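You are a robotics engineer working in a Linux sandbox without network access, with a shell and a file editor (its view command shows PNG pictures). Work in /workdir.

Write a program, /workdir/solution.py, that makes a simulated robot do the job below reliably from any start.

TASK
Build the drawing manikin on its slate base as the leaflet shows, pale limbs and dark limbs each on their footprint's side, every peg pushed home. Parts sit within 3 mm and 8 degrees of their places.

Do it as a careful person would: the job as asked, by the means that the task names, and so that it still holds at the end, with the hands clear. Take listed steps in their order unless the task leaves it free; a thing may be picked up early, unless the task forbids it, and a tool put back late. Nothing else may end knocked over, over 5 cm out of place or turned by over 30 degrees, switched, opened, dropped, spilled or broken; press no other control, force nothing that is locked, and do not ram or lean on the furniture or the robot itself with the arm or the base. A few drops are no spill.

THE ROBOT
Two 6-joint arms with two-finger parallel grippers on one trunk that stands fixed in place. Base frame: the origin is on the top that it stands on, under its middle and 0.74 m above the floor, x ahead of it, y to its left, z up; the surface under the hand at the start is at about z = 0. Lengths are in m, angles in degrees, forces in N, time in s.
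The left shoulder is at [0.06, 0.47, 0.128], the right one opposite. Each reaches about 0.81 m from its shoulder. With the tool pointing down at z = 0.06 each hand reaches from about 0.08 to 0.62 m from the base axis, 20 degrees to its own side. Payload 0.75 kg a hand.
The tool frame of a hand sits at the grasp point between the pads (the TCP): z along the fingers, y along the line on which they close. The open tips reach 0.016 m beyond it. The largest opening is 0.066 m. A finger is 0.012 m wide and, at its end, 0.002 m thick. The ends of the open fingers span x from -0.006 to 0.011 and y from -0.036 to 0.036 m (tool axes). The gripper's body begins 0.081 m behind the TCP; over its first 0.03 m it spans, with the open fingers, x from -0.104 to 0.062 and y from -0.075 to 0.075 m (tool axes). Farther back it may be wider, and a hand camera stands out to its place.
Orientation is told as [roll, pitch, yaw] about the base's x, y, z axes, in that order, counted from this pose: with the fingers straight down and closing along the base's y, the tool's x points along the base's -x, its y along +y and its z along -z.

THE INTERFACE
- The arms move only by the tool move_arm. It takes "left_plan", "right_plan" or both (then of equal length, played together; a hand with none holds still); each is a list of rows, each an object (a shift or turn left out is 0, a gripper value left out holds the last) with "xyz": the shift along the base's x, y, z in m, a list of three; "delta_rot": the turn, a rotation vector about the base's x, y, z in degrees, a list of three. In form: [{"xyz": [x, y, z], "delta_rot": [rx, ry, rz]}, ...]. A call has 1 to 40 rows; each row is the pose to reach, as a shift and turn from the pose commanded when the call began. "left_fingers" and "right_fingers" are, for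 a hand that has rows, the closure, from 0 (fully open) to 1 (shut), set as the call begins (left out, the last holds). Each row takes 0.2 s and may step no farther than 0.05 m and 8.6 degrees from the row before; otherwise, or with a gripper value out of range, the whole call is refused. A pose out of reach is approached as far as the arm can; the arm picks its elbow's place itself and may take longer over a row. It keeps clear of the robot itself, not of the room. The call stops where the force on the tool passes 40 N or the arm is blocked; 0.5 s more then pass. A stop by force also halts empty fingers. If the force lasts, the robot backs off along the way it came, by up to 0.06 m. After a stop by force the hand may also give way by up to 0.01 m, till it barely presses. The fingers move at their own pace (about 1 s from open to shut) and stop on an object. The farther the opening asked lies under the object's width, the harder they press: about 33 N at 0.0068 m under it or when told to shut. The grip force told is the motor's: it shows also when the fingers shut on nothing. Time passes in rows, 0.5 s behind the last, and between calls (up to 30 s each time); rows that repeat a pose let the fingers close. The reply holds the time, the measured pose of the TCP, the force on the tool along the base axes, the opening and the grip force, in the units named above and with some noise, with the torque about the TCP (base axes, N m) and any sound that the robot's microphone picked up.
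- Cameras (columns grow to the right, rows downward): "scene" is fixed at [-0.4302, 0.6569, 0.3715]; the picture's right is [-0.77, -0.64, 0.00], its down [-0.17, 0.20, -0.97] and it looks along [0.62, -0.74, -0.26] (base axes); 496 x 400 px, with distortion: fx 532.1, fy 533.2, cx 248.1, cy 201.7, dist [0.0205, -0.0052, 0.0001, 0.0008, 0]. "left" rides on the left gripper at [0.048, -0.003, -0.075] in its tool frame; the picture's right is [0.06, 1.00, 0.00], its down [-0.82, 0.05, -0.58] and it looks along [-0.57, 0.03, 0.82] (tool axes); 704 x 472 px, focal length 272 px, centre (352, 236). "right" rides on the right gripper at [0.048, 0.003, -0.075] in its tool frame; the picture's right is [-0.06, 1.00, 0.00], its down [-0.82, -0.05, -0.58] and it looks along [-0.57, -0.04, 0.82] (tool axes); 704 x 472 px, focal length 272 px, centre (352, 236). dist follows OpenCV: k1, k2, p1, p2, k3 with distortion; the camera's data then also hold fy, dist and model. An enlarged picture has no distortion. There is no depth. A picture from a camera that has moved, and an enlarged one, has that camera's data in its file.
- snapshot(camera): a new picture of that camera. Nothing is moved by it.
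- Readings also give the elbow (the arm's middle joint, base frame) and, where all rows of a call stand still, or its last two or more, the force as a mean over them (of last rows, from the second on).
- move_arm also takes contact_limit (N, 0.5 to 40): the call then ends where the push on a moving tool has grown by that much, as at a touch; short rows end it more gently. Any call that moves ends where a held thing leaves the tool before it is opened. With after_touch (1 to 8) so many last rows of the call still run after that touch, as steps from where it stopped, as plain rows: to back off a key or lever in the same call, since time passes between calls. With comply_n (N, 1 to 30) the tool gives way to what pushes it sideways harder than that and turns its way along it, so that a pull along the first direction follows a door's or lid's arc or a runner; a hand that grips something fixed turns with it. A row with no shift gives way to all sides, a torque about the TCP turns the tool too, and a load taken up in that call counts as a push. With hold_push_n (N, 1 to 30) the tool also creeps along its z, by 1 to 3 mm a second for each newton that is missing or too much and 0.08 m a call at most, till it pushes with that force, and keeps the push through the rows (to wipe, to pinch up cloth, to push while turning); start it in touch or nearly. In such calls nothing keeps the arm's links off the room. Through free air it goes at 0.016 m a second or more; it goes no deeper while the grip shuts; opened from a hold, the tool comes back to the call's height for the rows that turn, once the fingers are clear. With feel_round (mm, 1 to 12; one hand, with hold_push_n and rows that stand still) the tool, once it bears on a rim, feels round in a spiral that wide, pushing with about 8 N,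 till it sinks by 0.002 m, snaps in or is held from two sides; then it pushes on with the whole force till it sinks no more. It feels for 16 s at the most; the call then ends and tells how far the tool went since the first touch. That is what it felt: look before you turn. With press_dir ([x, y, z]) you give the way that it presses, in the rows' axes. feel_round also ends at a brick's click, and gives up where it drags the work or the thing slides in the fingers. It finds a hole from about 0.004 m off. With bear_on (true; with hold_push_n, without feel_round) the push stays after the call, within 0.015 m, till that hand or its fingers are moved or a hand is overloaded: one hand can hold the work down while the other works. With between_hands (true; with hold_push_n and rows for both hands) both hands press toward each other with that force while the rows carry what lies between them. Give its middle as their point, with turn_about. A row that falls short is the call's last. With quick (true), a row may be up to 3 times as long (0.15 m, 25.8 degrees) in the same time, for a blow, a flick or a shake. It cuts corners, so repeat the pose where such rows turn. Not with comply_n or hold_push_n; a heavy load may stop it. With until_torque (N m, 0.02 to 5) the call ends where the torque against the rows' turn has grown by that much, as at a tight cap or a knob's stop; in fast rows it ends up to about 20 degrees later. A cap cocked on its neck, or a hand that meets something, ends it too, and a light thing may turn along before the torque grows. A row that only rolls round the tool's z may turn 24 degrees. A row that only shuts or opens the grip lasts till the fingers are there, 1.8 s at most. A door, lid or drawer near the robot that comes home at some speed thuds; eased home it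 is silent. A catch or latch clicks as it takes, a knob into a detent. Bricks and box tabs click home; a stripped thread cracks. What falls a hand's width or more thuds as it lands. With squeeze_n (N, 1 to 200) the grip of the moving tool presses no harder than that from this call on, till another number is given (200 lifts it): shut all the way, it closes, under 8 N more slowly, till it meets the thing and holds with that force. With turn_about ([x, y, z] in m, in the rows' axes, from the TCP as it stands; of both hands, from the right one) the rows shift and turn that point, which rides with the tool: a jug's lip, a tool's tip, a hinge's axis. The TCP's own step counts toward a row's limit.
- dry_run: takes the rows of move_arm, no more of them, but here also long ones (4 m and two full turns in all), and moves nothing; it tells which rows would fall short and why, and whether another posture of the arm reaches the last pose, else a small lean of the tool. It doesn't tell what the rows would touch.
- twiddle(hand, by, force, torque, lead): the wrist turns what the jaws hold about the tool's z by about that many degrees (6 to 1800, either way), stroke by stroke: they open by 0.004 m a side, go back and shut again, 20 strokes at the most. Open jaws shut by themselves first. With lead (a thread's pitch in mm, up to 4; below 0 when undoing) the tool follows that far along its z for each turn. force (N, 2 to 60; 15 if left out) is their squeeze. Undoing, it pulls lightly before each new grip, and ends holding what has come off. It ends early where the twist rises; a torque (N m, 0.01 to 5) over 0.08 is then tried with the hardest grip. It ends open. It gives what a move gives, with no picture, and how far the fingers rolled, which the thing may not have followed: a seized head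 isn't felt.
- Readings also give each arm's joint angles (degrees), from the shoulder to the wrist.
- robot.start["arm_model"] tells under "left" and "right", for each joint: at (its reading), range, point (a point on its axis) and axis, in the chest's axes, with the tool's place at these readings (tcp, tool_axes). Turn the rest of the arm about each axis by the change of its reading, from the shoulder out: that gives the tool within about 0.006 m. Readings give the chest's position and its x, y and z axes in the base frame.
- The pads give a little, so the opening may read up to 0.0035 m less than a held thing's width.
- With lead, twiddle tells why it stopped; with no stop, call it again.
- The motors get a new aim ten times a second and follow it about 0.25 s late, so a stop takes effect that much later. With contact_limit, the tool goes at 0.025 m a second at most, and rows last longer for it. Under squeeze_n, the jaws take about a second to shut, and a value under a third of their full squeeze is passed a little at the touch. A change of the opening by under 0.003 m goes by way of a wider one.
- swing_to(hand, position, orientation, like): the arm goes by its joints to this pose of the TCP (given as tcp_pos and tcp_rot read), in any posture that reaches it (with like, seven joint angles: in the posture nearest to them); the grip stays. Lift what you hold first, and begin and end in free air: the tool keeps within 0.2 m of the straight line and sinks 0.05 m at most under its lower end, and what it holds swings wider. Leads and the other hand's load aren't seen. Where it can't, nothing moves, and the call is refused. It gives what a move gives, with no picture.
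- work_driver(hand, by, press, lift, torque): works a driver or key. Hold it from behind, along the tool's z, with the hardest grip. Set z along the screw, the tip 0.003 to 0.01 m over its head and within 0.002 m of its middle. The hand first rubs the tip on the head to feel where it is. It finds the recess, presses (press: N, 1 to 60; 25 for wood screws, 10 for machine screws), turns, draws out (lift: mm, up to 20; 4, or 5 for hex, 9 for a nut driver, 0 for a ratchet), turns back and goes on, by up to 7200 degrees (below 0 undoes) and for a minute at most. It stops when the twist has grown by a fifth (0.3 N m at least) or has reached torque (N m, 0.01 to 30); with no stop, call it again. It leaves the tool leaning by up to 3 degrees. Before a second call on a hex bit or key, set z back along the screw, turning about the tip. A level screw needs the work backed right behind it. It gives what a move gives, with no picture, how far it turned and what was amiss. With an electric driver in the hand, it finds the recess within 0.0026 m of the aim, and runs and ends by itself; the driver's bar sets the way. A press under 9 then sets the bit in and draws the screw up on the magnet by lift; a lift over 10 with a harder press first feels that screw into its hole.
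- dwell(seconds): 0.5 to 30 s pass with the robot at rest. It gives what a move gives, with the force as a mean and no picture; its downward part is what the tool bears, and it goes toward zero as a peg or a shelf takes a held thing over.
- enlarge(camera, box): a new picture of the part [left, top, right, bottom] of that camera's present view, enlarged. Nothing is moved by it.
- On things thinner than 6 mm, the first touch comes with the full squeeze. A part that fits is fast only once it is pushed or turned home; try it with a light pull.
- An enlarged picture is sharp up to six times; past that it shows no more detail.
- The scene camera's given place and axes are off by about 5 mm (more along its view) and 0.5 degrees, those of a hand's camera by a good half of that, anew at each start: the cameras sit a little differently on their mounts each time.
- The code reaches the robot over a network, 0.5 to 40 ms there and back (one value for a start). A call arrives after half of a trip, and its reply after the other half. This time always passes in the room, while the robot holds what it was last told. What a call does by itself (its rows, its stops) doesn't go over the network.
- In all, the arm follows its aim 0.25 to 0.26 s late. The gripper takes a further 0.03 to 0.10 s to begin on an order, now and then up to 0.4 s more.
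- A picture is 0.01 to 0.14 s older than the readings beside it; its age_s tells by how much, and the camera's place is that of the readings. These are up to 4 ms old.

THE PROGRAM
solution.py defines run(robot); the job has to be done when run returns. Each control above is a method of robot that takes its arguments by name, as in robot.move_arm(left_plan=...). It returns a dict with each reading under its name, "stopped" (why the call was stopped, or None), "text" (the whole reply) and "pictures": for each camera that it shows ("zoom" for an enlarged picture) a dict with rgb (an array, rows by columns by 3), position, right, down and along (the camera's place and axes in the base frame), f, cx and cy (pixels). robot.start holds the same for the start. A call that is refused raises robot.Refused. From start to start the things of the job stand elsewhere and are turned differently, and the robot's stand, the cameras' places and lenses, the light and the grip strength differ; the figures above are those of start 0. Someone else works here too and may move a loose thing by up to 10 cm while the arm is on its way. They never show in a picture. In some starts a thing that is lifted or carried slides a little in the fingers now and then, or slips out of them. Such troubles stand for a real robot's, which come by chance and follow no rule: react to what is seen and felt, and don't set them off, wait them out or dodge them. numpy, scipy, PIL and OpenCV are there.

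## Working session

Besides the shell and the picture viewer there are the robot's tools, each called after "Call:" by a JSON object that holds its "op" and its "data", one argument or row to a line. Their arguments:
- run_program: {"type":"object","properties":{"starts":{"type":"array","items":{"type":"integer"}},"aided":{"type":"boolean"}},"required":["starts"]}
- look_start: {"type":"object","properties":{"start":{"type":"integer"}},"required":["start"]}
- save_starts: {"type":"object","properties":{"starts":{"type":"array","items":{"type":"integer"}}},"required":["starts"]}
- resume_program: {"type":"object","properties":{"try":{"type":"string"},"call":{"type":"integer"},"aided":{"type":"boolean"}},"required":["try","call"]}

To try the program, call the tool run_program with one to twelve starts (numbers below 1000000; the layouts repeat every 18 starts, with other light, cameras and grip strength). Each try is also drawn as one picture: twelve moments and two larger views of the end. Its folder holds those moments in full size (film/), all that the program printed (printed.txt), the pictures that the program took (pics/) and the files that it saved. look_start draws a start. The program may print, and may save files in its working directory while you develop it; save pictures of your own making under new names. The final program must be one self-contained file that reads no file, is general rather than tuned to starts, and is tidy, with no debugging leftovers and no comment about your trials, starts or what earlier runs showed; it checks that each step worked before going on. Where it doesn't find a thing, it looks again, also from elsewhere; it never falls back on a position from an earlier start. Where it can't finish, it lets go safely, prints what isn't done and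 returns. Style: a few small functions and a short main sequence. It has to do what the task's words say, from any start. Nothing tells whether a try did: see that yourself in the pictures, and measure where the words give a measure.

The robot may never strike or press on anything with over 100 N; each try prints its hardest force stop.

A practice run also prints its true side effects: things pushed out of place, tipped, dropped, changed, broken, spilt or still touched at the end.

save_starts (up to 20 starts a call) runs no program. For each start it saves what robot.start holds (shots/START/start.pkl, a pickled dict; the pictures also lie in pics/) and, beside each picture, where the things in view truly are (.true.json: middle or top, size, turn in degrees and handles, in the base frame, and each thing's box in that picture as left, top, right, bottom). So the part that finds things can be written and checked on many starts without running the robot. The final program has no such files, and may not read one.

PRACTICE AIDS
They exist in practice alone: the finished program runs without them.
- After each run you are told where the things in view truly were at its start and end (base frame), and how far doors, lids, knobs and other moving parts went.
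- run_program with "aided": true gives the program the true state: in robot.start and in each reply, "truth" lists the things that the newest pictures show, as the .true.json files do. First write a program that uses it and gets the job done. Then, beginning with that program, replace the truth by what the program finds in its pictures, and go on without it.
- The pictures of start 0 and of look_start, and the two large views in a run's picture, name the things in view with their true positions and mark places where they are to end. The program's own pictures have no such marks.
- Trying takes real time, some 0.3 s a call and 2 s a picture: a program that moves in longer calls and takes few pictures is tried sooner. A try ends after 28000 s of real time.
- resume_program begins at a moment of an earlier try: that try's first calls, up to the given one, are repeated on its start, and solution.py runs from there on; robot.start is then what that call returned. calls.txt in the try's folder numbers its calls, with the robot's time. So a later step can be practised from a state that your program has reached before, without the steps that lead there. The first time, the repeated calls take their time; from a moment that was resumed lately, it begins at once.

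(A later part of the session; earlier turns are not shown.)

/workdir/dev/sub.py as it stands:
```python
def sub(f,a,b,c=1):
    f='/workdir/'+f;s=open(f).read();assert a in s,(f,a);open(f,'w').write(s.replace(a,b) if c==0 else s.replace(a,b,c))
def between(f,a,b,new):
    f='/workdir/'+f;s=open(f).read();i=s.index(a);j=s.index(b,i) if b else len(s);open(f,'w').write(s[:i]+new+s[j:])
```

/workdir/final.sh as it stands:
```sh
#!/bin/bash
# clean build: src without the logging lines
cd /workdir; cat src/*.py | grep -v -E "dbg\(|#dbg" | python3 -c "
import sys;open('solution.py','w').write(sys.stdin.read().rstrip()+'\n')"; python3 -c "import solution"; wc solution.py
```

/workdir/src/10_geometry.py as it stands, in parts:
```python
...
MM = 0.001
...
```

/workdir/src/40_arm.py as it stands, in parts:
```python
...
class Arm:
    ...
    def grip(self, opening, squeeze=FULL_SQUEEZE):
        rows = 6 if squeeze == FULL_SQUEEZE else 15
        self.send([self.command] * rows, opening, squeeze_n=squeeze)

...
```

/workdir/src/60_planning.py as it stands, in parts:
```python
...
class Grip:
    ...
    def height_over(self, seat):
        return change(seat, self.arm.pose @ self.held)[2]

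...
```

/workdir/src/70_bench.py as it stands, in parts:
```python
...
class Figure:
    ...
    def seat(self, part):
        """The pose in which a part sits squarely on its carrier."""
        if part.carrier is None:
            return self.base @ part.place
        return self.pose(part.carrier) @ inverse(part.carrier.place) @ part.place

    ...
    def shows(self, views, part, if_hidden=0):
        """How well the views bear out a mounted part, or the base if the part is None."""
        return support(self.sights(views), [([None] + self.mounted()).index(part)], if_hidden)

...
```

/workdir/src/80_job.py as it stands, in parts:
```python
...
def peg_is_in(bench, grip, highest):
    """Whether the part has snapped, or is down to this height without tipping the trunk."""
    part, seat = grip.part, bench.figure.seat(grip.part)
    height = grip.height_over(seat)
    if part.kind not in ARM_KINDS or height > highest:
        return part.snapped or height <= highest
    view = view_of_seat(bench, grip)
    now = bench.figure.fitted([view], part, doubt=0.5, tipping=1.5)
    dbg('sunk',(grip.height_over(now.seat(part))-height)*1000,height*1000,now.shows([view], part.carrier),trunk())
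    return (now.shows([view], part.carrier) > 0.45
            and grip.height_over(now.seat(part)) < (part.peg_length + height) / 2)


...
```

```bash
cd /workdir && python3 - <<'E'
exec(open('dev/sub.py').read())
sub('src/80_job.py','''    return (now.shows([view], part.carrier) > 0.45
            and grip.height_over(now.seat(part)) < (part.peg_length + height) / 2)
''','''    sunk = grip.height_over(now.seat(part)) - height
    return (now.shows([view], part.carrier) > 0.45
            and sunk < min(0.4 * (part.peg_length - height), 2.2 * MM))
''')
E
sed -n '/===== pelvis/,/===== chest/p' runs/045_start138/dbg.txt | grep -v -E "route|down|seen|grasp|costs" | cut -c1-130 | head -50; python3 dev/ov.py 045_start138 2 0.7 266 p266
```

```text
[252] ===== pelvis 252
[254] grip left 20.00 [-45.79 -15.98 150.7  -22.48  30.62  53.04] [-73.42  26.07  56.19  -0.73  77.6    2.03]
[257] locate [ 0.31 -0.33 -0.65 -0.02 -0.07 -0.11] 0.90 0.98 
[260] locate [ 0.03 -0.09 -0.42  0.11 -0.02  0.07] 0.87 0.98 
[262] width 34.20 35.50
[266] held [ 8.02 -1.26 19.61  1.7   0.68 -0.35] 0.25
[266] TROUBLE the pelvis does not show in the hand
[268] put left 0.00 [-85.54   3.19 129.75 -13.64  28.89  30.87] [ 65.51 110.07   9.  ]
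[285] examined pelvis 0.93 0.17 
[289] check [ 0.01  0.01  0.23  0.04 -0.1   0.  ] 0.78 0.87  pt(0.2,0.0,-0.1,0.0)
[289] ===== pelvis 289
[291] grip left 20.00 [-86.04   3.39 129.32 -12.29  28.85  27.68] [-73.45  26.4   55.55  -0.64  77.99   2.24]
[293] locate [ 0.65  0.11 -0.16 -0.04  0.03 -0.17] 0.87 0.98 
[296] locate [ 0.22 -0.11  0.02  0.02 -0.12 -0.01] 0.86 0.99 
[303] width 34.20 35.50
[307] held [-0.91  0.01 -0.07  0.13 -0.03 -0.18] 0.76
[307] figure [-0.37 -0.57  0.99  0.17 -0.21  0.13] 0.81 
[309] held [ 0.11 -0.03 -0.09  0.1  -0.01  0.12] 0.84
[309] figure [-0.29  0.19 -0.51  0.03 -0.01 -0.02] 0.84 
[333] check [ 0.22  0.32  0.13 -0.06 -0.03  0.01] 0.81 0.90  pp(0.1,-0.1,-0.0,0.0)
[333] ===== chest 333
```

View /tmp/a.png

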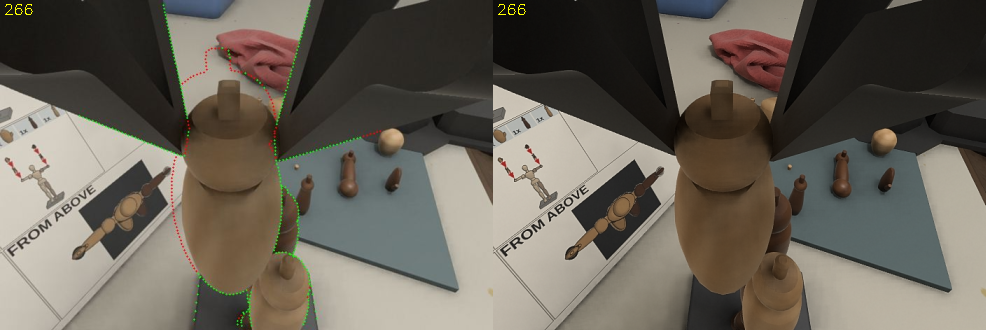

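```bash
cd /workdir && cp -r src bak/src_046 && ./final.sh && awk 'length>100' solution.py | wc -l; grep -n -E "dbg|open\(|pickle|truth|start [0-9]" solution.py; python3 -m pyflakes solution.py 2>&1 | head; sed -n 1,40p solution.py
```

```text
 1903 11397 90329 solution.py
0
python3.13: No module named pyflakes
"""Builds the drawing manikin on its slate base, part by part, guided by the hand cameras."""
import re
from collections import namedtuple
from contextlib import suppress
from functools import cached_property
from itertools import islice, product

import cv2
import numpy as np
from scipy.interpolate import CubicSpline
from scipy.ndimage import distance_transform_edt, gaussian_filter1d, maximum_filter1d
from scipy.optimize import least_squares
from scipy.spatial import ConvexHull
from scipy.spatial.transform import Rotation

MM = 0.001
DEG = np.pi / 180
MM_DEG = np.repeat([MM, DEG], 3)
SIDES = {"left": 1.0, "right": -1.0}


class Trouble(Exception):
    """A step did not work out."""


# ---------------------------------------------------------------- geometry

def pose(rotation=np.eye(3), position=(0, 0, 0)):
    frame = np.eye(4)
    frame[:3, :3], frame[:3, 3] = rotation, position
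    return frame


def shift(x=0.0, y=0.0, z=0.0):
    return pose(position=(x, y, z))


def turn(x=0.0, y=0.0, z=0.0):
    return pose(cv2.Rodrigues(np.array([x, y, z], float))[0])
```

Call:
{"op": "run_program", "data": {
  "starts": [145,146,147,148,149,150,151,152,153,154,155,159]
}}

```text
start 145: the program ran to its end; ended at 899 s after 651 calls; force stops 0; side effects: none; picture: runs/046_start145/film.png
truly, at the start (base frame, m): manikin base middle [0.157, -0.002, 0.015], turned -104.0 degrees; pale manikin upper arm middle [0.129, 0.211, 0.022], turned 95.0 degrees; pale manikin forearm middle [0.19, 0.142, 0.042], turned -85.0 degrees; pale manikin hand middle [0.074, 0.205, 0.028], turned -85.0 degrees; dark manikin forearm middle [0.18, -0.196, 0.042], turned -94.0 degrees; dark manikin hand middle [0.065, -0.259, 0.028], turned 86.0 degrees; manikin pelvis middle [0.228, 0.286, 0.039], turned -85.0 degrees; pale manikin foot middle [0.07, 0.138, 0.027], turned -85.0 degrees; pale manikin shin middle [0.2, 0.208, 0.051], turned -85.0 degrees; pale manikin thigh middle [0.254, 0.152, 0.053], turned -85.0 degrees; dark manikin foot middle [0.06, -0.192, 0.027], turned -94.0 degrees; dark manikin shin middle [0.19, -0.262, 0.051], turned -94.0 degrees; dark manikin thigh middle [0.244, -0.206, 0.053], turned -94.0 degrees; manikin chest middle [0.219, -0.339, 0.045], turned -4.0 degrees; manikin neck middle [0.069, 0.278, 0.023], turned -85.0 degrees; manikin head middle [0.059, -0.332, 0.031], turned -94.0 degrees
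truly, at the end (base frame, m): manikin base middle [0.157, -0.002, 0.015], turned -104.0 degrees; pale manikin upper arm middle [0.172, 0.065, 0.303], turned 77.0 degrees; pale manikin forearm middle [0.179, 0.094, 0.338], turned -22.0 degrees; pale manikin hand middle [0.179, 0.092, 0.38], turned -102.0 degrees; dark manikin upper arm middle [0.141, -0.069, 0.303], turned -103.0 degrees; dark manikin forearm middle [0.134, -0.097, 0.338], turned -94.0 degrees; dark manikin hand middle [0.135, -0.095, 0.38], turned 76.0 degrees; manikin pelvis middle [0.157, -0.002, 0.231], turned -104.0 degrees; pale manikin foot middle [0.151, 0.017, 0.04], turned -104.0 degrees; pale manikin shin middle [0.161, 0.015, 0.09], turned -88.0 degrees; pale manikin thigh middle [0.161, 0.015, 0.167], turned -87.0 degrees; dark manikin foot middle [0.143, -0.016, 0.04], turned -103.0 degrees; dark manikin shin middle [0.153, -0.018, 0.09], turned -90.0 degrees; dark manikin thigh middle [0.153, -0.018, 0.167], turned -96.0 degrees; manikin chest middle [0.157, -0.002, 0.287], turned -103.0 degrees; manikin neck middle [0.157, -0.002, 0.327], turned 1.0 degrees

start 146: the program ran to its end; ended at 922 s after 688 calls; force stops 0; side effects: none; picture: runs/046_start146/film.png
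truly, at the start (base frame, m): manikin base middle [0.158, -0.058, 0.015], turned -89.0 degrees; pale manikin upper arm middle [0.127, 0.187, 0.022], turned 99.0 degrees; pale manikin forearm middle [0.192, 0.122, 0.042], turned -81.0 degrees; pale manikin hand middle [0.073, 0.176, 0.028], turned -81.0 degrees; dark manikin upper arm middle [0.119, -0.273, 0.022], turned -94.0 degrees; dark manikin forearm middle [0.179, -0.204, 0.042], turned -94.0 degrees; dark manikin hand middle [0.064, -0.267, 0.028], turned 86.0 degrees; manikin pelvis middle [0.22, 0.268, 0.039], turned -81.0 degrees; pale manikin foot middle [0.073, 0.109, 0.027], turned -81.0 degrees; pale manikin shin middle [0.197, 0.189, 0.051], turned -81.0 degrees; pale manikin thigh middle [0.256, 0.137, 0.053], turned -81.0 degrees; dark manikin foot middle [0.059, -0.199, 0.027], turned -94.0 degrees; dark manikin shin middle [0.189, -0.27, 0.051], turned -94.0 degrees; dark manikin thigh middle [0.244, -0.214, 0.053], turned -94.0 degrees; manikin chest middle [0.218, -0.347, 0.045], turned -4.0 degrees; manikin neck middle [0.062, 0.249, 0.023], turned -81.0 degrees
truly, at the end (base frame, m): manikin base middle [0.158, -0.058, 0.015], turned -89.0 degrees; pale manikin upper arm middle [0.156, 0.011, 0.303], turned 91.0 degrees; pale manikin forearm middle [0.156, 0.04, 0.338], turned -60.0 degrees; pale manikin hand middle [0.155, 0.037, 0.38], turned -90.0 degrees; dark manikin upper arm middle [0.16, -0.127, 0.303], turned -89.0 degrees; dark manikin forearm middle [0.161, -0.156, 0.338], turned -166.0 degrees; dark manikin hand middle [0.161, -0.154, 0.38], turned 91.0 degrees; manikin pelvis middle [0.158, -0.058, 0.231], turned -89.0 degrees; pale manikin foot middle [0.148, -0.041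, 0.04], turned -89.0 degrees; pale manikin shin middle [0.158, -0.041, 0.09], turned -83.0 degrees; pale manikin thigh middle [0.158, -0.041, 0.167], turned -78.0 degrees; dark manikin foot middle [0.149, -0.075, 0.04], turned -89.0 degrees; dark manikin shin middle [0.159, -0.075, 0.09], turned -64.0 degrees; dark manikin thigh middle [0.159, -0.075, 0.167], turned -40.0 degrees; manikin chest middle [0.158, -0.058, 0.287], turned -89.0 degrees; manikin neck middle [0.158, -0.058, 0.327], turned -172.0 degrees

start 147: the program ran to its end; ended at 869 s after 631 calls; force stops 0; side effects: none; picture: runs/046_start147/film.png
truly, at the start (base frame, m): manikin base middle [0.173, 0.023, 0.015], turned -101.0 degrees; pale manikin upper arm middle [0.103, 0.235, 0.022], turned 97.0 degrees; pale manikin forearm middle [0.166, 0.168, 0.042], turned -83.0 degrees; pale manikin hand middle [0.048, 0.226, 0.028], turned -83.0 degrees; dark manikin upper arm middle [0.115, -0.263, 0.022], turned -91.0 degrees; dark manikin forearm middle [0.171, -0.19, 0.042], turned -91.0 degrees; dark manikin hand middle [0.06, -0.261, 0.028], turned 89.0 degrees; manikin pelvis middle [0.199, 0.313, 0.039], turned -83.0 degrees; pale manikin foot middle [0.046, 0.159, 0.027], turned -83.0 degrees; pale manikin shin middle [0.173, 0.234, 0.051], turned -83.0 degrees; pale manikin thigh middle [0.23, 0.181, 0.053], turned -83.0 degrees; dark manikin foot middle [0.051, -0.194, 0.027], turned -91.0 degrees; dark manikin thigh middle [0.236, -0.196, 0.053], turned -91.0 degrees; manikin chest middle [0.219, -0.331, 0.045], turned -1.0 degrees; manikin neck middle [0.04, 0.299, 0.023], turned -83.0 degrees; manikin head middle [0.059, -0.334, 0.031], turned -91.0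 degrees
truly, at the end (base frame, m): manikin base middle [0.173, 0.023, 0.015], turned -101.0 degrees; pale manikin upper arm middle [0.185, 0.09, 0.303], turned 79.0 degrees; pale manikin forearm middle [0.191, 0.119, 0.338], turned -96.0 degrees; pale manikin hand middle [0.191, 0.117, 0.38], turned -101.0 degrees; dark manikin upper arm middle [0.16, -0.045, 0.303], turned -101.0 degrees; dark manikin forearm middle [0.155, -0.073, 0.338], turned -78.0 degrees; dark manikin hand middle [0.156, -0.071, 0.38], turned 79.0 degrees; manikin pelvis middle [0.173, 0.023, 0.231], turned -101.0 degrees; pale manikin foot middle [0.166, 0.042, 0.04], turned -101.0 degrees; pale manikin shin middle [0.176, 0.04, 0.09], turned -85.0 degrees; pale manikin thigh middle [0.176, 0.04, 0.167], turned -79.0 degrees; dark manikin foot middle [0.16, 0.008, 0.04], turned -101.0 degrees; dark manikin shin middle [0.169, 0.006, 0.09], turned -83.0 degrees; dark manikin thigh middle [0.169, 0.006, 0.167], turned -56.0 degrees; manikin chest middle [0.173, 0.023, 0.287], turned -101.0 degrees; manikin neck middle [0.173, 0.023, 0.327], turned 27.0 degrees

start 148: the program ran to its end; ended at 1022 s after 726 calls; force stops 0; side effects: none; picture: runs/046_start148/film.png
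truly, at the start (base frame, m): manikin base middle [0.17, 0.041, 0.015], turned -73.0 degrees; pale manikin upper arm middle [0.1, 0.257, 0.022], turned 89.0 degrees; pale manikin forearm middle [0.153, 0.182, 0.042], turned -91.0 degrees; pale manikin hand middle [0.045, 0.257, 0.028], turned -91.0 degrees; dark manikin upper arm middle [0.148, -0.207, 0.022], turned -83.0 degrees; dark manikin hand middle [0.093, -0.213, 0.028], turned 97.0 degrees; manikin pelvis middle [0.207, 0.321, 0.039], turned -91.0 degrees; pale manikin foot middle [0.033, 0.19, 0.027], turned -91.0 degrees; pale manikin shin middle [0.17, 0.246, 0.051], turned -91.0 degrees; pale manikin thigh middle [0.218, 0.185, 0.053], turned -91.0 degrees; dark manikin foot middle [0.075, -0.147, 0.027], turned -83.0 degrees; dark manikin shin middle [0.216, -0.19, 0.051], turned -83.0 degrees; dark manikin thigh middle [0.258, -0.124, 0.053], turned -83.0 degrees; manikin chest middle [0.26, -0.26, 0.045], turned 7.0 degrees; manikin neck middle [0.047, 0.33, 0.023], turned -91.0 degrees; manikin head middle [0.102, -0.285, 0.031], turned -83.0 degrees
truly, at the end (base frame, m): manikin base middle [0.17, 0.041, 0.015], turned -73.0 degrees; pale manikin upper arm middle [0.149, 0.107, 0.303], turned 107.0 degrees; pale manikin forearm middle [0.141, 0.135, 0.338], turned -28.0 degrees; pale manikin hand middle [0.142, 0.132, 0.38], turned -72.0 degrees; dark manikin upper arm middle [0.19, -0.025, 0.303], turned -73.0 degrees; dark manikin forearm middle [0.199, -0.052, 0.338], turned -106.0 degrees; dark manikin hand middle [0.199, -0.05, 0.38], turned 108.0 degrees; manikin pelvis middle [0.17, 0.041, 0.231], turned -73.0 degrees; pale manikin foot middle [0.155, 0.054, 0.04], turned -73.0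 degrees; pale manikin shin middle [0.165, 0.057, 0.09], turned -108.0 degrees; pale manikin thigh middle [0.165, 0.057, 0.167], turned -93.0 degrees; dark manikin foot middle [0.165, 0.022, 0.04], turned -73.0 degrees; dark manikin shin middle [0.175, 0.025, 0.09], turned -39.0 degrees; dark manikin thigh middle [0.175, 0.025, 0.167], turned -18.0 degrees; manikin chest middle [0.17, 0.041, 0.287], turned 107.0 degrees; manikin neck middle [0.17, 0.041, 0.327], turned 138.0 degrees
the chest is not where it was

start 149: the program ran to its end; ended at 982 s after 709 calls; force stops 0; side effects: none; picture: runs/046_start149/film.png
truly, at the start (base frame, m): manikin base middle [0.18, 0.04, 0.015], turned -102.0 degrees; pale manikin upper arm middle [0.09, 0.264, 0.022], turned 95.0 degrees; pale manikin forearm middle [0.151, 0.195, 0.042], turned -85.0 degrees; pale manikin hand middle [0.035, 0.258, 0.028], turned -85.0 degrees; dark manikin upper arm middle [0.15, -0.192, 0.022], turned -83.0 degrees; dark manikin forearm middle [0.196, -0.112, 0.042], turned -83.0 degrees; dark manikin hand middle [0.095, -0.197, 0.028], turned 97.0 degrees; pale manikin foot middle [0.031, 0.19, 0.027], turned -85.0 degrees; pale manikin shin middle [0.16, 0.261, 0.051], turned -85.0 degrees; pale manikin thigh middle [0.215, 0.205, 0.053], turned -85.0 degrees; dark manikin foot middle [0.077, -0.132, 0.027], turned -83.0 degrees; dark manikin shin middle [0.218, -0.175, 0.051], turned -83.0 degrees; dark manikin thigh middle [0.261, -0.11, 0.053], turned -83.0 degrees; manikin chest middle [0.262, -0.246, 0.045], turned 7.0 degrees; manikin neck middle [0.029, 0.331, 0.023], turned -85.0 degrees; manikin head middle [0.103, -0.269, 0.031], turned -83.0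 degrees
truly, at the end (base frame, m): manikin base middle [0.18, 0.04, 0.015], turned -102.0 degrees; pale manikin upper arm middle [0.195, 0.107, 0.303], turned 77.0 degrees; pale manikin forearm middle [0.201, 0.136, 0.338], turned -106.0 degrees; pale manikin hand middle [0.201, 0.133, 0.38], turned -102.0 degrees; dark manikin upper arm middle [0.165, -0.027, 0.303], turned -103.0 degrees; dark manikin forearm middle [0.159, -0.055, 0.338], turned -95.0 degrees; dark manikin hand middle [0.16, -0.053, 0.38], turned 77.0 degrees; manikin pelvis middle [0.18, 0.04, 0.231], turned -103.0 degrees; pale manikin foot middle [0.174, 0.059, 0.04], turned -103.0 degrees; pale manikin shin middle [0.183, 0.057, 0.09], turned -85.0 degrees; pale manikin thigh middle [0.183, 0.057, 0.167], turned -84.0 degrees; dark manikin foot middle [0.166, 0.026, 0.04], turned -103.0 degrees; dark manikin shin middle [0.176, 0.024, 0.09], turned -75.0 degrees; dark manikin thigh middle [0.176, 0.024, 0.167], turned -47.0 degrees; manikin chest middle [0.18, 0.04, 0.287], turned 77.0 degrees; manikin neck middle [0.18, 0.04, 0.327], turned -179.0 degrees
the chest is not where it was

start 150: the program ran to its end; ended at 969 s after 702 calls; force stops 0; side effects: none; picture: runs/046_start150/film.png
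truly, at the start (base frame, m): manikin base middle [0.204, 0.044, 0.015], turned -77.0 degrees; pale manikin upper arm middle [0.102, 0.266, 0.022], turned 102.0 degrees; pale manikin forearm middle [0.171, 0.206, 0.042], turned -78.0 degrees; pale manikin hand middle [0.048, 0.253, 0.028], turned -78.0 degrees; dark manikin upper arm middle [0.103, -0.215, 0.022], turned -90.0 degrees; dark manikin forearm middle [0.158, -0.142, 0.042], turned -90.0 degrees; dark manikin hand middle [0.048, -0.214, 0.028], turned 90.0 degrees; manikin pelvis middle [0.19, 0.353, 0.039], turned -78.0 degrees; pale manikin foot middle [0.052, 0.185, 0.027], turned -78.0 degrees; pale manikin shin middle [0.172, 0.272, 0.051], turned -78.0 degrees; pale manikin thigh middle [0.233, 0.224, 0.053], turned -78.0 degrees; dark manikin foot middle [0.038, -0.147, 0.027], turned -90.0 degrees; dark manikin shin middle [0.173, -0.207, 0.051], turned -90.0 degrees; dark manikin thigh middle [0.223, -0.146, 0.053], turned -90.0 degrees; manikin chest middle [0.208, -0.281, 0.045], turned 0.0 degrees; manikin neck middle [0.033, 0.324, 0.023], turned -78.0 degrees
truly, at the end (base frame, m): manikin base middle [0.204, 0.045, 0.015], turned -77.0 degrees; pale manikin upper arm middle [0.189, 0.112, 0.303], turned 103.0 degrees; pale manikin forearm middle [0.183, 0.14, 0.338], turned -40.0 degrees; pale manikin hand middle [0.183, 0.138, 0.38], turned -77.0 degrees; dark manikin upper arm middle [0.22, -0.023, 0.303], turned -77.0 degrees; dark manikin forearm middle [0.226, -0.051, 0.338], turned -102.0 degrees; dark manikin hand middle [0.226, -0.049, 0.38], turned 103.0 degrees; manikin pelvis middle [0.204, 0.045, 0.231], turned -77.0 degrees; pale manikin foot middle [0.191, 0.059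, 0.04], turned -78.0 degrees; pale manikin shin middle [0.2, 0.061, 0.09], turned -74.0 degrees; pale manikin thigh middle [0.2, 0.061, 0.167], turned -72.0 degrees; dark manikin foot middle [0.198, 0.026, 0.04], turned -77.0 degrees; dark manikin shin middle [0.208, 0.028, 0.09], turned -59.0 degrees; dark manikin thigh middle [0.208, 0.028, 0.167], turned -67.0 degrees; manikin chest middle [0.204, 0.045, 0.287], turned -77.0 degrees; manikin neck middle [0.204, 0.045, 0.327], turned 81.0 degrees

start 151: the program ran to its end; ended at 939 s after 661 calls; force stops 0; side effects: none; picture: runs/046_start151/film.png
truly, at the start (base frame, m): manikin base middle [0.169, 0.004, 0.015], turned -108.0 degrees; pale manikin upper arm middle [0.123, 0.245, 0.022], turned 102.0 degrees; pale manikin forearm middle [0.191, 0.183, 0.042], turned -78.0 degrees; pale manikin hand middle [0.069, 0.232, 0.028], turned -78.0 degrees; dark manikin upper arm middle [0.122, -0.222, 0.022], turned -87.0 degrees; dark manikin forearm middle [0.173, -0.146, 0.042], turned -87.0 degrees; dark manikin hand middle [0.067, -0.224, 0.028], turned 93.0 degrees; manikin pelvis middle [0.212, 0.331, 0.039], turned -78.0 degrees; pale manikin foot middle [0.073, 0.164, 0.027], turned -78.0 degrees; pale manikin shin middle [0.193, 0.25, 0.051], turned -78.0 degrees; pale manikin thigh middle [0.254, 0.201, 0.053], turned -78.0 degrees; dark manikin foot middle [0.054, -0.157, 0.027], turned -87.0 degrees; dark manikin shin middle [0.192, -0.21, 0.051], turned -87.0 degrees; dark manikin thigh middle [0.239, -0.147, 0.053], turned -87.0 degrees; manikin chest middle [0.231, -0.283, 0.045], turned 3.0 degrees; manikin neck middle [0.055, 0.304, 0.023], turned -78.0 degrees
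truly, at the end (base frame, m): manikin base middle [0.169, 0.004, 0.015], turned -108.0 degrees; pale manikin upper arm middle [0.191, 0.07, 0.303], turned 72.0 degrees; pale manikin forearm middle [0.2, 0.097, 0.338], turned -81.0 degrees; pale manikin hand middle [0.199, 0.095, 0.38], turned -107.0 degrees; dark manikin upper arm middle [0.148, -0.061, 0.303], turned -108.0 degrees; dark manikin forearm middle [0.139, -0.089, 0.338], turned -112.0 degrees; dark manikin hand middle [0.14, -0.086, 0.38], turned 70.0 degrees; manikin pelvis middle [0.169, 0.004, 0.231], turned -108.0 degrees; pale manikin foot middle [0.165, 0.023, 0.04], turned -108.0 degrees; pale manikin shin middle [0.174, 0.02, 0.09], turned -92.0 degrees; pale manikin thigh middle [0.174, 0.02, 0.167], turned -91.0 degrees; dark manikin foot middle [0.154, -0.009, 0.04], turned -108.0 degrees; dark manikin shin middle [0.164, -0.012, 0.09], turned -85.0 degrees; dark manikin thigh middle [0.164, -0.012, 0.167], turned -60.0 degrees; manikin chest middle [0.169, 0.004, 0.287], turned -108.0 degrees; manikin neck middle [0.169, 0.004, 0.327], turned 42.0 degrees
the pale foot is not where it was

start 152: the program ran to its end; ended at 873 s after 644 calls; force stops 0; side effects: none; picture: runs/046_start152/film.png
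truly, at the start (base frame, m): manikin base middle [0.176, 0.009, 0.015], turned -107.0 degrees; pale manikin upper arm middle [0.11, 0.235, 0.022], turned 96.0 degrees; pale manikin forearm middle [0.172, 0.167, 0.042], turned -84.0 degrees; pale manikin hand middle [0.056, 0.228, 0.028], turned -84.0 degrees; dark manikin upper arm middle [0.131, -0.204, 0.022], turned -95.0 degrees; dark manikin forearm middle [0.192, -0.135, 0.042], turned -95.0 degrees; dark manikin hand middle [0.076, -0.198, 0.028], turned 85.0 degrees; manikin pelvis middle [0.208, 0.311, 0.039], turned -84.0 degrees; pale manikin foot middle [0.053, 0.16, 0.027], turned -84.0 degrees; pale manikin shin middle [0.181, 0.233, 0.051], turned -84.0 degrees; pale manikin thigh middle [0.237, 0.178, 0.053], turned -84.0 degrees; dark manikin foot middle [0.072, -0.13, 0.027], turned -95.0 degrees; dark manikin shin middle [0.201, -0.201, 0.051], turned -95.0 degrees; dark manikin thigh middle [0.256, -0.145, 0.053], turned -95.0 degrees; manikin chest middle [0.23, -0.279, 0.045], turned -5.0 degrees; manikin neck middle [0.048, 0.3, 0.023], turned -84.0 degrees
truly, at the end (base frame, m): manikin base middle [0.176, 0.009, 0.015], turned -107.0 degrees; pale manikin upper arm middle [0.196, 0.075, 0.303], turned 73.0 degrees; pale manikin forearm middle [0.205, 0.103, 0.338], turned -89.0 degrees; pale manikin hand middle [0.204, 0.101, 0.38], turned -105.0 degrees; dark manikin upper arm middle [0.156, -0.057, 0.303], turned -107.0 degrees; dark manikin forearm middle [0.148, -0.084, 0.338], turned -120.0 degrees; dark manikin hand middle [0.148, -0.082, 0.38], turned 73.0 degrees; manikin pelvis middle [0.176, 0.009, 0.231], turned -107.0 degrees; pale manikin foot middle [0.171, 0.029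, 0.04], turned -108.0 degrees; pale manikin shin middle [0.181, 0.025, 0.09], turned -94.0 degrees; pale manikin thigh middle [0.181, 0.025, 0.167], turned -84.0 degrees; dark manikin foot middle [0.161, -0.004, 0.04], turned -107.0 degrees; dark manikin shin middle [0.171, -0.007, 0.09], turned -80.0 degrees; dark manikin thigh middle [0.171, -0.007, 0.167], turned -90.0 degrees; manikin chest middle [0.176, 0.009, 0.287], turned -107.0 degrees; manikin neck middle [0.176, 0.009, 0.327], turned 19.0 degrees

start 153: the program ran to its end; ended at 902 s after 646 calls; force stops 0; side effects: none; picture: runs/046_start153/film.png
truly, at the start (base frame, m): manikin base middle [0.154, 0.066, 0.015], turned -99.0 degrees; pale manikin upper arm middle [0.116, 0.267, 0.022], turned 90.0 degrees; pale manikin forearm middle [0.171, 0.193, 0.042], turned -90.0 degrees; pale manikin hand middle [0.061, 0.265, 0.028], turned -90.0 degrees; dark manikin forearm middle [0.166, -0.116, 0.042], turned -93.0 degrees; dark manikin hand middle [0.052, -0.181, 0.028], turned 87.0 degrees; manikin pelvis middle [0.221, 0.333, 0.039], turned -90.0 degrees; pale manikin foot middle [0.051, 0.198, 0.027], turned -90.0 degrees; pale manikin shin middle [0.186, 0.258, 0.051], turned -90.0 degrees; pale manikin thigh middle [0.236, 0.198, 0.053], turned -90.0 degrees; dark manikin shin middle [0.177, -0.181, 0.051], turned -93.0 degrees; dark manikin thigh middle [0.23, -0.124, 0.053], turned -93.0 degrees; manikin chest middle [0.208, -0.258, 0.045], turned -3.0 degrees; manikin neck middle [0.061, 0.338, 0.023], turned -90.0 degrees; manikin head middle [0.048, -0.254, 0.031], turned -93.0 degrees; red painting shirt middle [0.312, -0.487, 0.022], its own corners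 (two of the hem, then the upper outer ends) [[0.292, -0.529, 0.001], [0.326, -0.494, 0.022], [0.245, -0.571, 0.003], [0.386, -0.519, 0.001]], the middle of its top edge [0.234, -0.387, 0.004], 24% lying open
truly, at the end (base frame, m): manikin base middle [0.154, 0.066, 0.015], turned -99.0 degrees; pale manikin upper arm middle [0.165, 0.134, 0.303], turned 81.0 degrees; pale manikin forearm middle [0.169, 0.163, 0.338], turned -6.0 degrees; pale manikin hand middle [0.169, 0.16, 0.38], turned -99.0 degrees; dark manikin upper arm middle [0.143, -0.002, 0.303], turned -99.0 degrees; dark manikin forearm middle [0.139, -0.031, 0.338], turned -92.0 degrees; dark manikin hand middle [0.139, -0.028, 0.38], turned 81.0 degrees; manikin pelvis middle [0.154, 0.066, 0.231], turned -99.0 degrees; pale manikin foot middle [0.147, 0.085, 0.04], turned -100.0 degrees; pale manikin shin middle [0.157, 0.083, 0.09], turned -99.0 degrees; pale manikin thigh middle [0.157, 0.083, 0.167], turned -120.0 degrees; dark manikin foot middle [0.142, 0.051, 0.04], turned -99.0 degrees; dark manikin shin middle [0.151, 0.049, 0.09], turned -77.0 degrees; dark manikin thigh middle [0.151, 0.049, 0.167], turned -86.0 degrees; manikin chest middle [0.154, 0.066, 0.287], turned -99.0 degrees; manikin neck middle [0.154, 0.066, 0.327], turned 142.0 degrees

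start 154: the program ran to its end; ended at 914 s after 670 calls; force stops 0; side effects: none; picture: runs/046_start154/film.png
truly, at the start (base frame, m): manikin base middle [0.162, -0.059, 0.015], turned -102.0 degrees; pale manikin upper arm middle [0.137, 0.212, 0.022], turned 81.0 degrees; pale manikin forearm middle [0.18, 0.131, 0.042], turned -99.0 degrees; pale manikin hand middle [0.083, 0.219, 0.028], turned -99.0 degrees; dark manikin upper arm middle [0.128, -0.281, 0.022], turned -95.0 degrees; dark manikin hand middle [0.073, -0.274, 0.028], turned 85.0 degrees; manikin pelvis middle [0.251, 0.261, 0.039], turned -99.0 degrees; pale manikin foot middle [0.062, 0.155, 0.027], turned -99.0 degrees; pale manikin shin middle [0.205, 0.193, 0.051], turned -99.0 degrees; pale manikin thigh middle [0.245, 0.125, 0.053], turned -99.0 degrees; dark manikin foot middle [0.069, -0.207, 0.027], turned -95.0 degrees; dark manikin shin middle [0.198, -0.278, 0.051], turned -95.0 degrees; dark manikin thigh middle [0.253, -0.223, 0.053], turned -95.0 degrees; manikin chest middle [0.227, -0.356, 0.045], turned -5.0 degrees; manikin neck middle [0.094, 0.291, 0.023], turned -99.0 degrees; manikin head middle [0.067, -0.347, 0.031], turned -95.0 degrees
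truly, at the end (base frame, m): manikin base middle [0.162, -0.059, 0.015], turned -102.0 degrees; pale manikin upper arm middle [0.176, 0.008, 0.303], turned 79.0 degrees; pale manikin forearm middle [0.182, 0.036, 0.338], turned -92.0 degrees; pale manikin hand middle [0.181, 0.034, 0.38], turned -100.0 degrees; dark manikin upper arm middle [0.149, -0.127, 0.303], turned -101.0 degrees; dark manikin forearm middle [0.143, -0.155, 0.338], turned -44.0 degrees; dark manikin hand middle [0.144, -0.153, 0.38], turned 78.0 degrees; manikin pelvis middle [0.163, -0.059, 0.231], turned -101.0 degrees; pale manikin foot middle [0.156, -0.041, 0.04], turned -102.0 degrees; pale manikin shin middle [0.166, -0.043, 0.09], turned -105.0 degrees; pale manikin thigh middle [0.166, -0.042, 0.167], turned -120.0 degrees; dark manikin foot middle [0.149, -0.074, 0.04], turned -102.0 degrees; dark manikin shin middle [0.159, -0.076, 0.09], turned -83.0 degrees; dark manikin thigh middle [0.159, -0.076, 0.167], turned -48.0 degrees; manikin chest middle [0.163, -0.059, 0.287], turned -101.0 degrees; manikin neck middle [0.163, -0.059, 0.327], turned 31.0 degrees

start 155: the program ran to its end; ended at 862 s after 632 calls; force stops 0; side effects: none; picture: runs/046_start155/film.png
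truly, at the start (base frame, m): manikin base middle [0.157, 0.011, 0.015], turned -72.0 degrees; pale manikin upper arm middle [0.141, 0.228, 0.022], turned 85.0 degrees; pale manikin forearm middle [0.19, 0.15, 0.042], turned -95.0 degrees; pale manikin hand middle [0.086, 0.231, 0.028], turned -95.0 degrees; dark manikin upper arm middle [0.116, -0.239, 0.022], turned -99.0 degrees; dark manikin forearm middle [0.182, -0.175, 0.042], turned -99.0 degrees; dark manikin hand middle [0.062, -0.228, 0.028], turned 81.0 degrees; manikin pelvis middle [0.251, 0.285, 0.039], turned -95.0 degrees; pale manikin foot middle [0.07, 0.165, 0.027], turned -95.0 degrees; pale manikin shin middle [0.21, 0.213, 0.051], turned -95.0 degrees; pale manikin thigh middle [0.255, 0.149, 0.053], turned -95.0 degrees; dark manikin foot middle [0.062, -0.161, 0.027], turned -99.0 degrees; dark manikin shin middle [0.186, -0.241, 0.051], turned -99.0 degrees; dark manikin thigh middle [0.245, -0.19, 0.053], turned -99.0 degrees; manikin chest middle [0.209, -0.321, 0.045], turned -9.0 degrees; manikin neck middle [0.092, 0.303, 0.023], turned -95.0 degrees
truly, at the end (base frame, m): manikin base middle [0.157, 0.011, 0.015], turned -72.0 degrees; pale manikin upper arm middle [0.136, 0.077, 0.303], turned 108.0 degrees; pale manikin forearm middle [0.127, 0.104, 0.338], turned -130.0 degrees; pale manikin hand middle [0.128, 0.102, 0.38], turned -68.0 degrees; dark manikin upper arm middle [0.179, -0.054, 0.303], turned -72.0 degrees; dark manikin forearm middle [0.188, -0.082, 0.338], turned -108.0 degrees; dark manikin hand middle [0.187, -0.079, 0.38], turned 105.0 degrees; manikin pelvis middle [0.157, 0.011, 0.231], turned -72.0 degrees; pale manikin foot middle [0.143, 0.024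, 0.04], turned -72.0 degrees; pale manikin shin middle [0.152, 0.027, 0.09], turned -114.0 degrees; pale manikin thigh middle [0.152, 0.027, 0.167], turned -126.0 degrees; dark manikin foot middle [0.153, -0.008, 0.04], turned -72.0 degrees; dark manikin shin middle [0.163, -0.005, 0.09], turned -56.0 degrees; dark manikin thigh middle [0.163, -0.005, 0.167], turned -52.0 degrees; manikin chest middle [0.157, 0.011, 0.287], turned -72.0 degrees; manikin neck middle [0.157, 0.011, 0.327], turned 6.0 degrees

start 159: the program ran to its end; ended at 1015 s after 752 calls; force stops 0; side effects: none; picture: runs/046_start159/film.png
truly, at the start (base frame, m): manikin base middle [0.214, -0.057, 0.015], turned -52.0 degrees; pale manikin upper arm middle [0.099, 0.215, 0.022], turned 85.0 degrees; pale manikin forearm middle [0.148, 0.137, 0.042], turned -95.0 degrees; pale manikin hand middle [0.044, 0.218, 0.028], turned -95.0 degrees; dark manikin upper arm middle [0.121, -0.275, 0.022], turned -90.0 degrees; dark manikin forearm middle [0.176, -0.201, 0.042], turned -90.0 degrees; dark manikin hand middle [0.066, -0.273, 0.028], turned 90.0 degrees; manikin pelvis middle [0.209, 0.272, 0.039], turned -95.0 degrees; pale manikin foot middle [0.028, 0.152, 0.027], turned -95.0 degrees; pale manikin shin middle [0.168, 0.2, 0.051], turned -95.0 degrees; pale manikin thigh middle [0.213, 0.136, 0.053], turned -95.0 degrees; dark manikin foot middle [0.056, -0.206, 0.027], turned -90.0 degrees; dark manikin shin middle [0.191, -0.266, 0.051], turned -90.0 degrees; dark manikin thigh middle [0.241, -0.206, 0.053], turned -90.0 degrees; manikin chest middle [0.226, -0.341, 0.045], turned 0.0 degrees; manikin neck middle [0.05, 0.29, 0.023], turned -95.0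 degrees
truly, at the end (base frame, m): manikin base middle [0.214, -0.057, 0.015], turned -52.0 degrees; pale manikin upper arm middle [0.172, -0.003, 0.303], turned 128.0 degrees; pale manikin forearm middle [0.154, 0.02, 0.338], turned -88.0 degrees; pale manikin hand middle [0.156, 0.018, 0.38], turned -51.0 degrees; dark manikin upper arm middle [0.257, -0.111, 0.303], turned -52.0 degrees; dark manikin forearm middle [0.275, -0.134, 0.338], turned -103.0 degrees; dark manikin hand middle [0.274, -0.132, 0.38], turned 126.0 degrees; manikin pelvis middle [0.215, -0.057, 0.231], turned -51.0 degrees; pale manikin foot middle [0.196, -0.05, 0.04], turned -51.0 degrees; pale manikin shin middle [0.204, -0.043, 0.09], turned -96.0 degrees; pale manikin thigh middle [0.204, -0.043, 0.167], turned -75.0 degrees; dark manikin foot middle [0.217, -0.076, 0.04], turned -52.0 degrees; dark manikin shin middle [0.225, -0.07, 0.09], turned -12.0 degrees; dark manikin thigh middle [0.225, -0.07, 0.167], turned -7.0 degrees; manikin chest middle [0.215, -0.057, 0.287], turned -52.0 degrees; manikin neck middle [0.215, -0.057, 0.327], turned 34.0 degrees
the pale foot is not where it was
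```

```bash
cd /workdir; grep -h "MOVED" runs/0[23]*/dbg.txt | awk '{$1="";print}' | grep -E "chest|pelvis" | sort | uniq | head -30; for r in 043_start123 043_start131 044_start139; do echo $r; sed -n '/===== chest/,/===== neck/p' runs/$r/dbg.txt | grep -E "costs|grip |put|examined|fallen|seen chest" | cut -c1-130; done; ls runs/046_start148 runs/046_start148/film
```

```text
 MOVED manikin chest [ 200 -336 45] [ 185 -290 45] -1.00 1.00 0
 MOVED manikin chest [ 200 -337 45] [ 181 -283 45] -1.00 9.00 0
 MOVED manikin chest [ 208 -258 45] [ 176 -200 45] -3.00 6.00 0
 MOVED manikin chest [ 259 -200 28] [ 263 -197 28] 43.00 16.00 82
 MOVED manikin chest [ 284 -193 28] [ 277 -197 28] -2.00 24.00 82
 MOVED manikin chest [0.208, -0.259, 0.045] [0.209, -0.25, 0.045] -3.00 -1.00 0
 MOVED manikin chest [0.235, -0.35, 0.045] [0.17, -0.302, 0.045] -1.00 -5.00 0
 MOVED manikin pelvis [ 270 -243 41] [ 276 -241 39] -12.00 -18.00 3
 MOVED manikin pelvis [ 276 -241 39] [ 335 -251 18] -18.00 -49.00 89
 MOVED manikin pelvis [0.199, 0.313, 0.039] [0.147, 0.282, 0.039] -83.00 -105.00 0
 MOVED manikin pelvis [0.214, 0.272, 0.039] [0.2, 0.246, 0.039] -80.00 -90.00 0
 MOVED manikin pelvis [189 339 39] [187 345 39] -85.00 -89.00 0
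 MOVED manikin pelvis [206 322 39] [132 331 39] -91.00 -94.00 0
 MOVED manikin pelvis [214 268 39] [217 260 39] -81.00 -81.00 0
 MOVED manikin pelvis [217 287 39] [163 284 39] -93.00 -99.00 0
 MOVED manikin pelvis [220 268 39] [214 269 39] -81.00 -81.00 0
 MOVED manikin pelvis [228 286 39] [175 287 39] -85.00 -90.00 0
043_start123
[285] costs [4.49 4.49 4.5  4.5 ]
[287] grip right 25.00 [  26.87   -1.11  131.3    11.71   72.69 -158.86] [ 59.04   9.66  68.21  23.27  92.29 -65.93]
[311] seen chest 0.81 
[311] fallen chest 0.94 0.07 
[317] examined chest 0.93 0.19 
[317] costs [ 9.84  9.84 10.67 10.68]
[319] grip right 45.00 [  33.55    7.75  129.96   22.05   82.97 -159.  ] [ 50.78   5.1   82.11  44.    82.92 -78.91]
043_start131
[288] costs [1.82 1.82 1.99 1.99]
[290] grip right 25.00 [  40.08   11.5   114.07   14.02   76.23 -152.25] [77.48 17.34 57.71  0.19 79.6  -0.32]
[314] seen chest 0.79 
[314] fallen chest 0.91 0.18 
[320] examined chest 0.91 0.13 
[320] costs [5.76 5.76 9.17 9.17]
[322] grip right 25.00 [  57.5    12.91  112.09   14.57   76.13 -150.52] [77.54 17.32 57.77  0.04 79.5  -0.1 ]
[338] put right 0.00 [ 54.68 -21.85 151.5    6.94  26.25 -13.3 ] [ 199.74 -254.26    9.  ]
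[363] examined chest 0.91 0.11 
[368] costs [0.47 0.47 1.55 1.55]
[370] grip right 25.00 [ 54.83 -21.33 151.78   7.95  25.01 -14.69] [77.57 17.38 57.7   0.05 79.54 -0.17]
044_start139
[284] costs [2.64 2.64 2.72 2.72]
[286] grip right 25.00 [  35.31   -0.74  130.81   13.06   72.24 -155.99] [ 70.84   8.82  69.6   15.45  81.73 -37.5 ]
[310] seen chest 0.93 
[310] fallen chest 0.93 0.02 
[316] examined chest 0.91 0.15 
[316] costs [4.69 4.69 4.7  4.7 ]
[318] grip right 20.00 [  47.86   -1.31  129.71   15.11   66.91 -143.78] [ 72.28  12.17  63.64  11.99  88.01 -35.33]
runs/046_start148:
calls.txt
film
film.png
pics
printed.txt
solution.py

runs/046_start148/film:
00_0s.png
01_35s.png
02_70s.png
03_124s.png
04_174s.png
05_246s.png
06_340s.png
07_482s.png
08_661s.png
09_772s.png
10_906s.png
11_1022s.png
```

View /workdir/runs/046_start148/film.png

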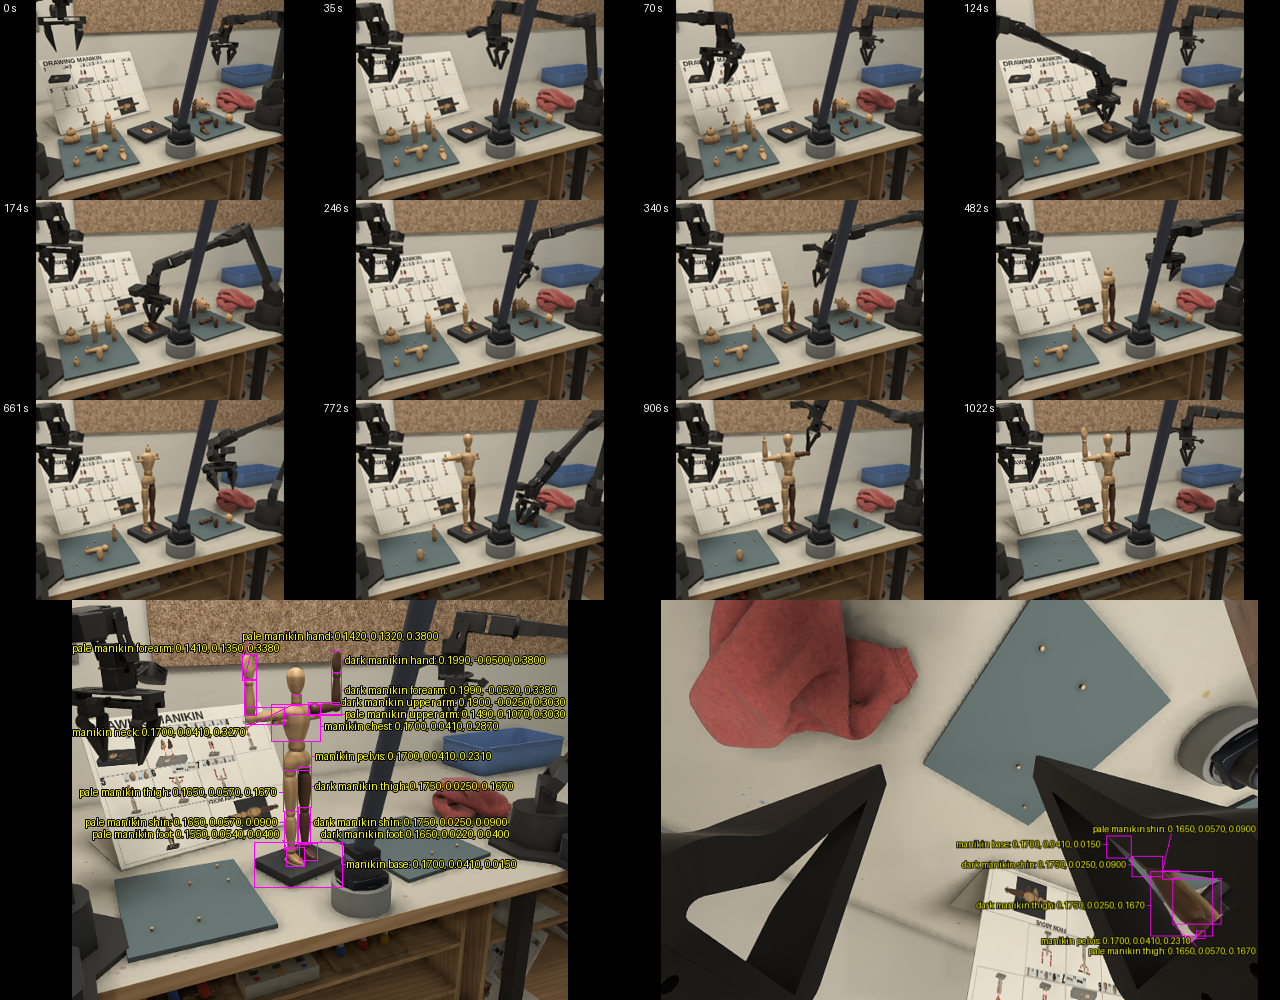

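```bash
cd /workdir && sed -n '1,3p' runs/046_start148/calls.txt | cut -c1-200; awk 'NR>=280 && NR<=400' runs/046_start148/calls.txt | awk '{print $2,$3,$4}' | head -3; awk 'NR>=280 && NR<=420' runs/046_start148/calls.txt | grep -o -E "move_arm|enlarge|dry_run|swing_to" | cut -c1 | tr -d '\n'; echo; grep -A12 '"chest"' src/20_shapes.py | head -30
```

```text
1 1.8 s swing_to
2 3.4 s swing_to
3 5.7 s move_arm
407.4 s move_arm
408.1 s move_arm
408.8 s move_arm
mmmmmmmmmmmmmmmeeemdmmemmemmmmsmeeemmemememememememdddmemmemmmmmsmmmmmmmmmmmmmmmmmmmmmsemememdmemmemmmmsememmmmmmmmmmmmeeemdmemmemmmmmsememmm
    "chest": [barrel([0, 14, 30.1, 45, 53, 59.1, 62.7],
                     [15.94, 22.04, 27.31, 28.37, 27.22, 18.45, 6.07],
                     [12.24, 15.58, 18.88, 18.31, 16.41, 12, 6.05]),
              slab(53, 7, 32, 40, 3.1), peg(62),
              peg(40, 43, 15.3, SQUARE), peg(40, -43, 15.3, SQUARE)],
    "neck": [barrel([0, 4.7, 12.2, 18], [7.61, 9.13, 8.71, 6.95]), peg(18)],
    "head": [barrel([0, 8.1, 17.7, 28.6, 36.65, 42.2, 44.3],
                    [7.13, 11.92, 14.87, 16.01, 13.51, 8.21, 0.5])],
    "upper arm": [ball(9, 12, 0, 21),
                  barrel([9, 16.3, 25.7, 37.2, 46.9], [7.2, 8.64, 8.93, 7.98, 6.17],
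                         y=9)[:, [2, 0, 1]],
                  ball(9, 9.47, 0, 15.5, x=54), peg(15.5, 54)],
    "forearm": [barrel([0, 8.35, 18.7, 32.1, 46], [7, 8.67, 8.7, 7.23, 5.74]),
```

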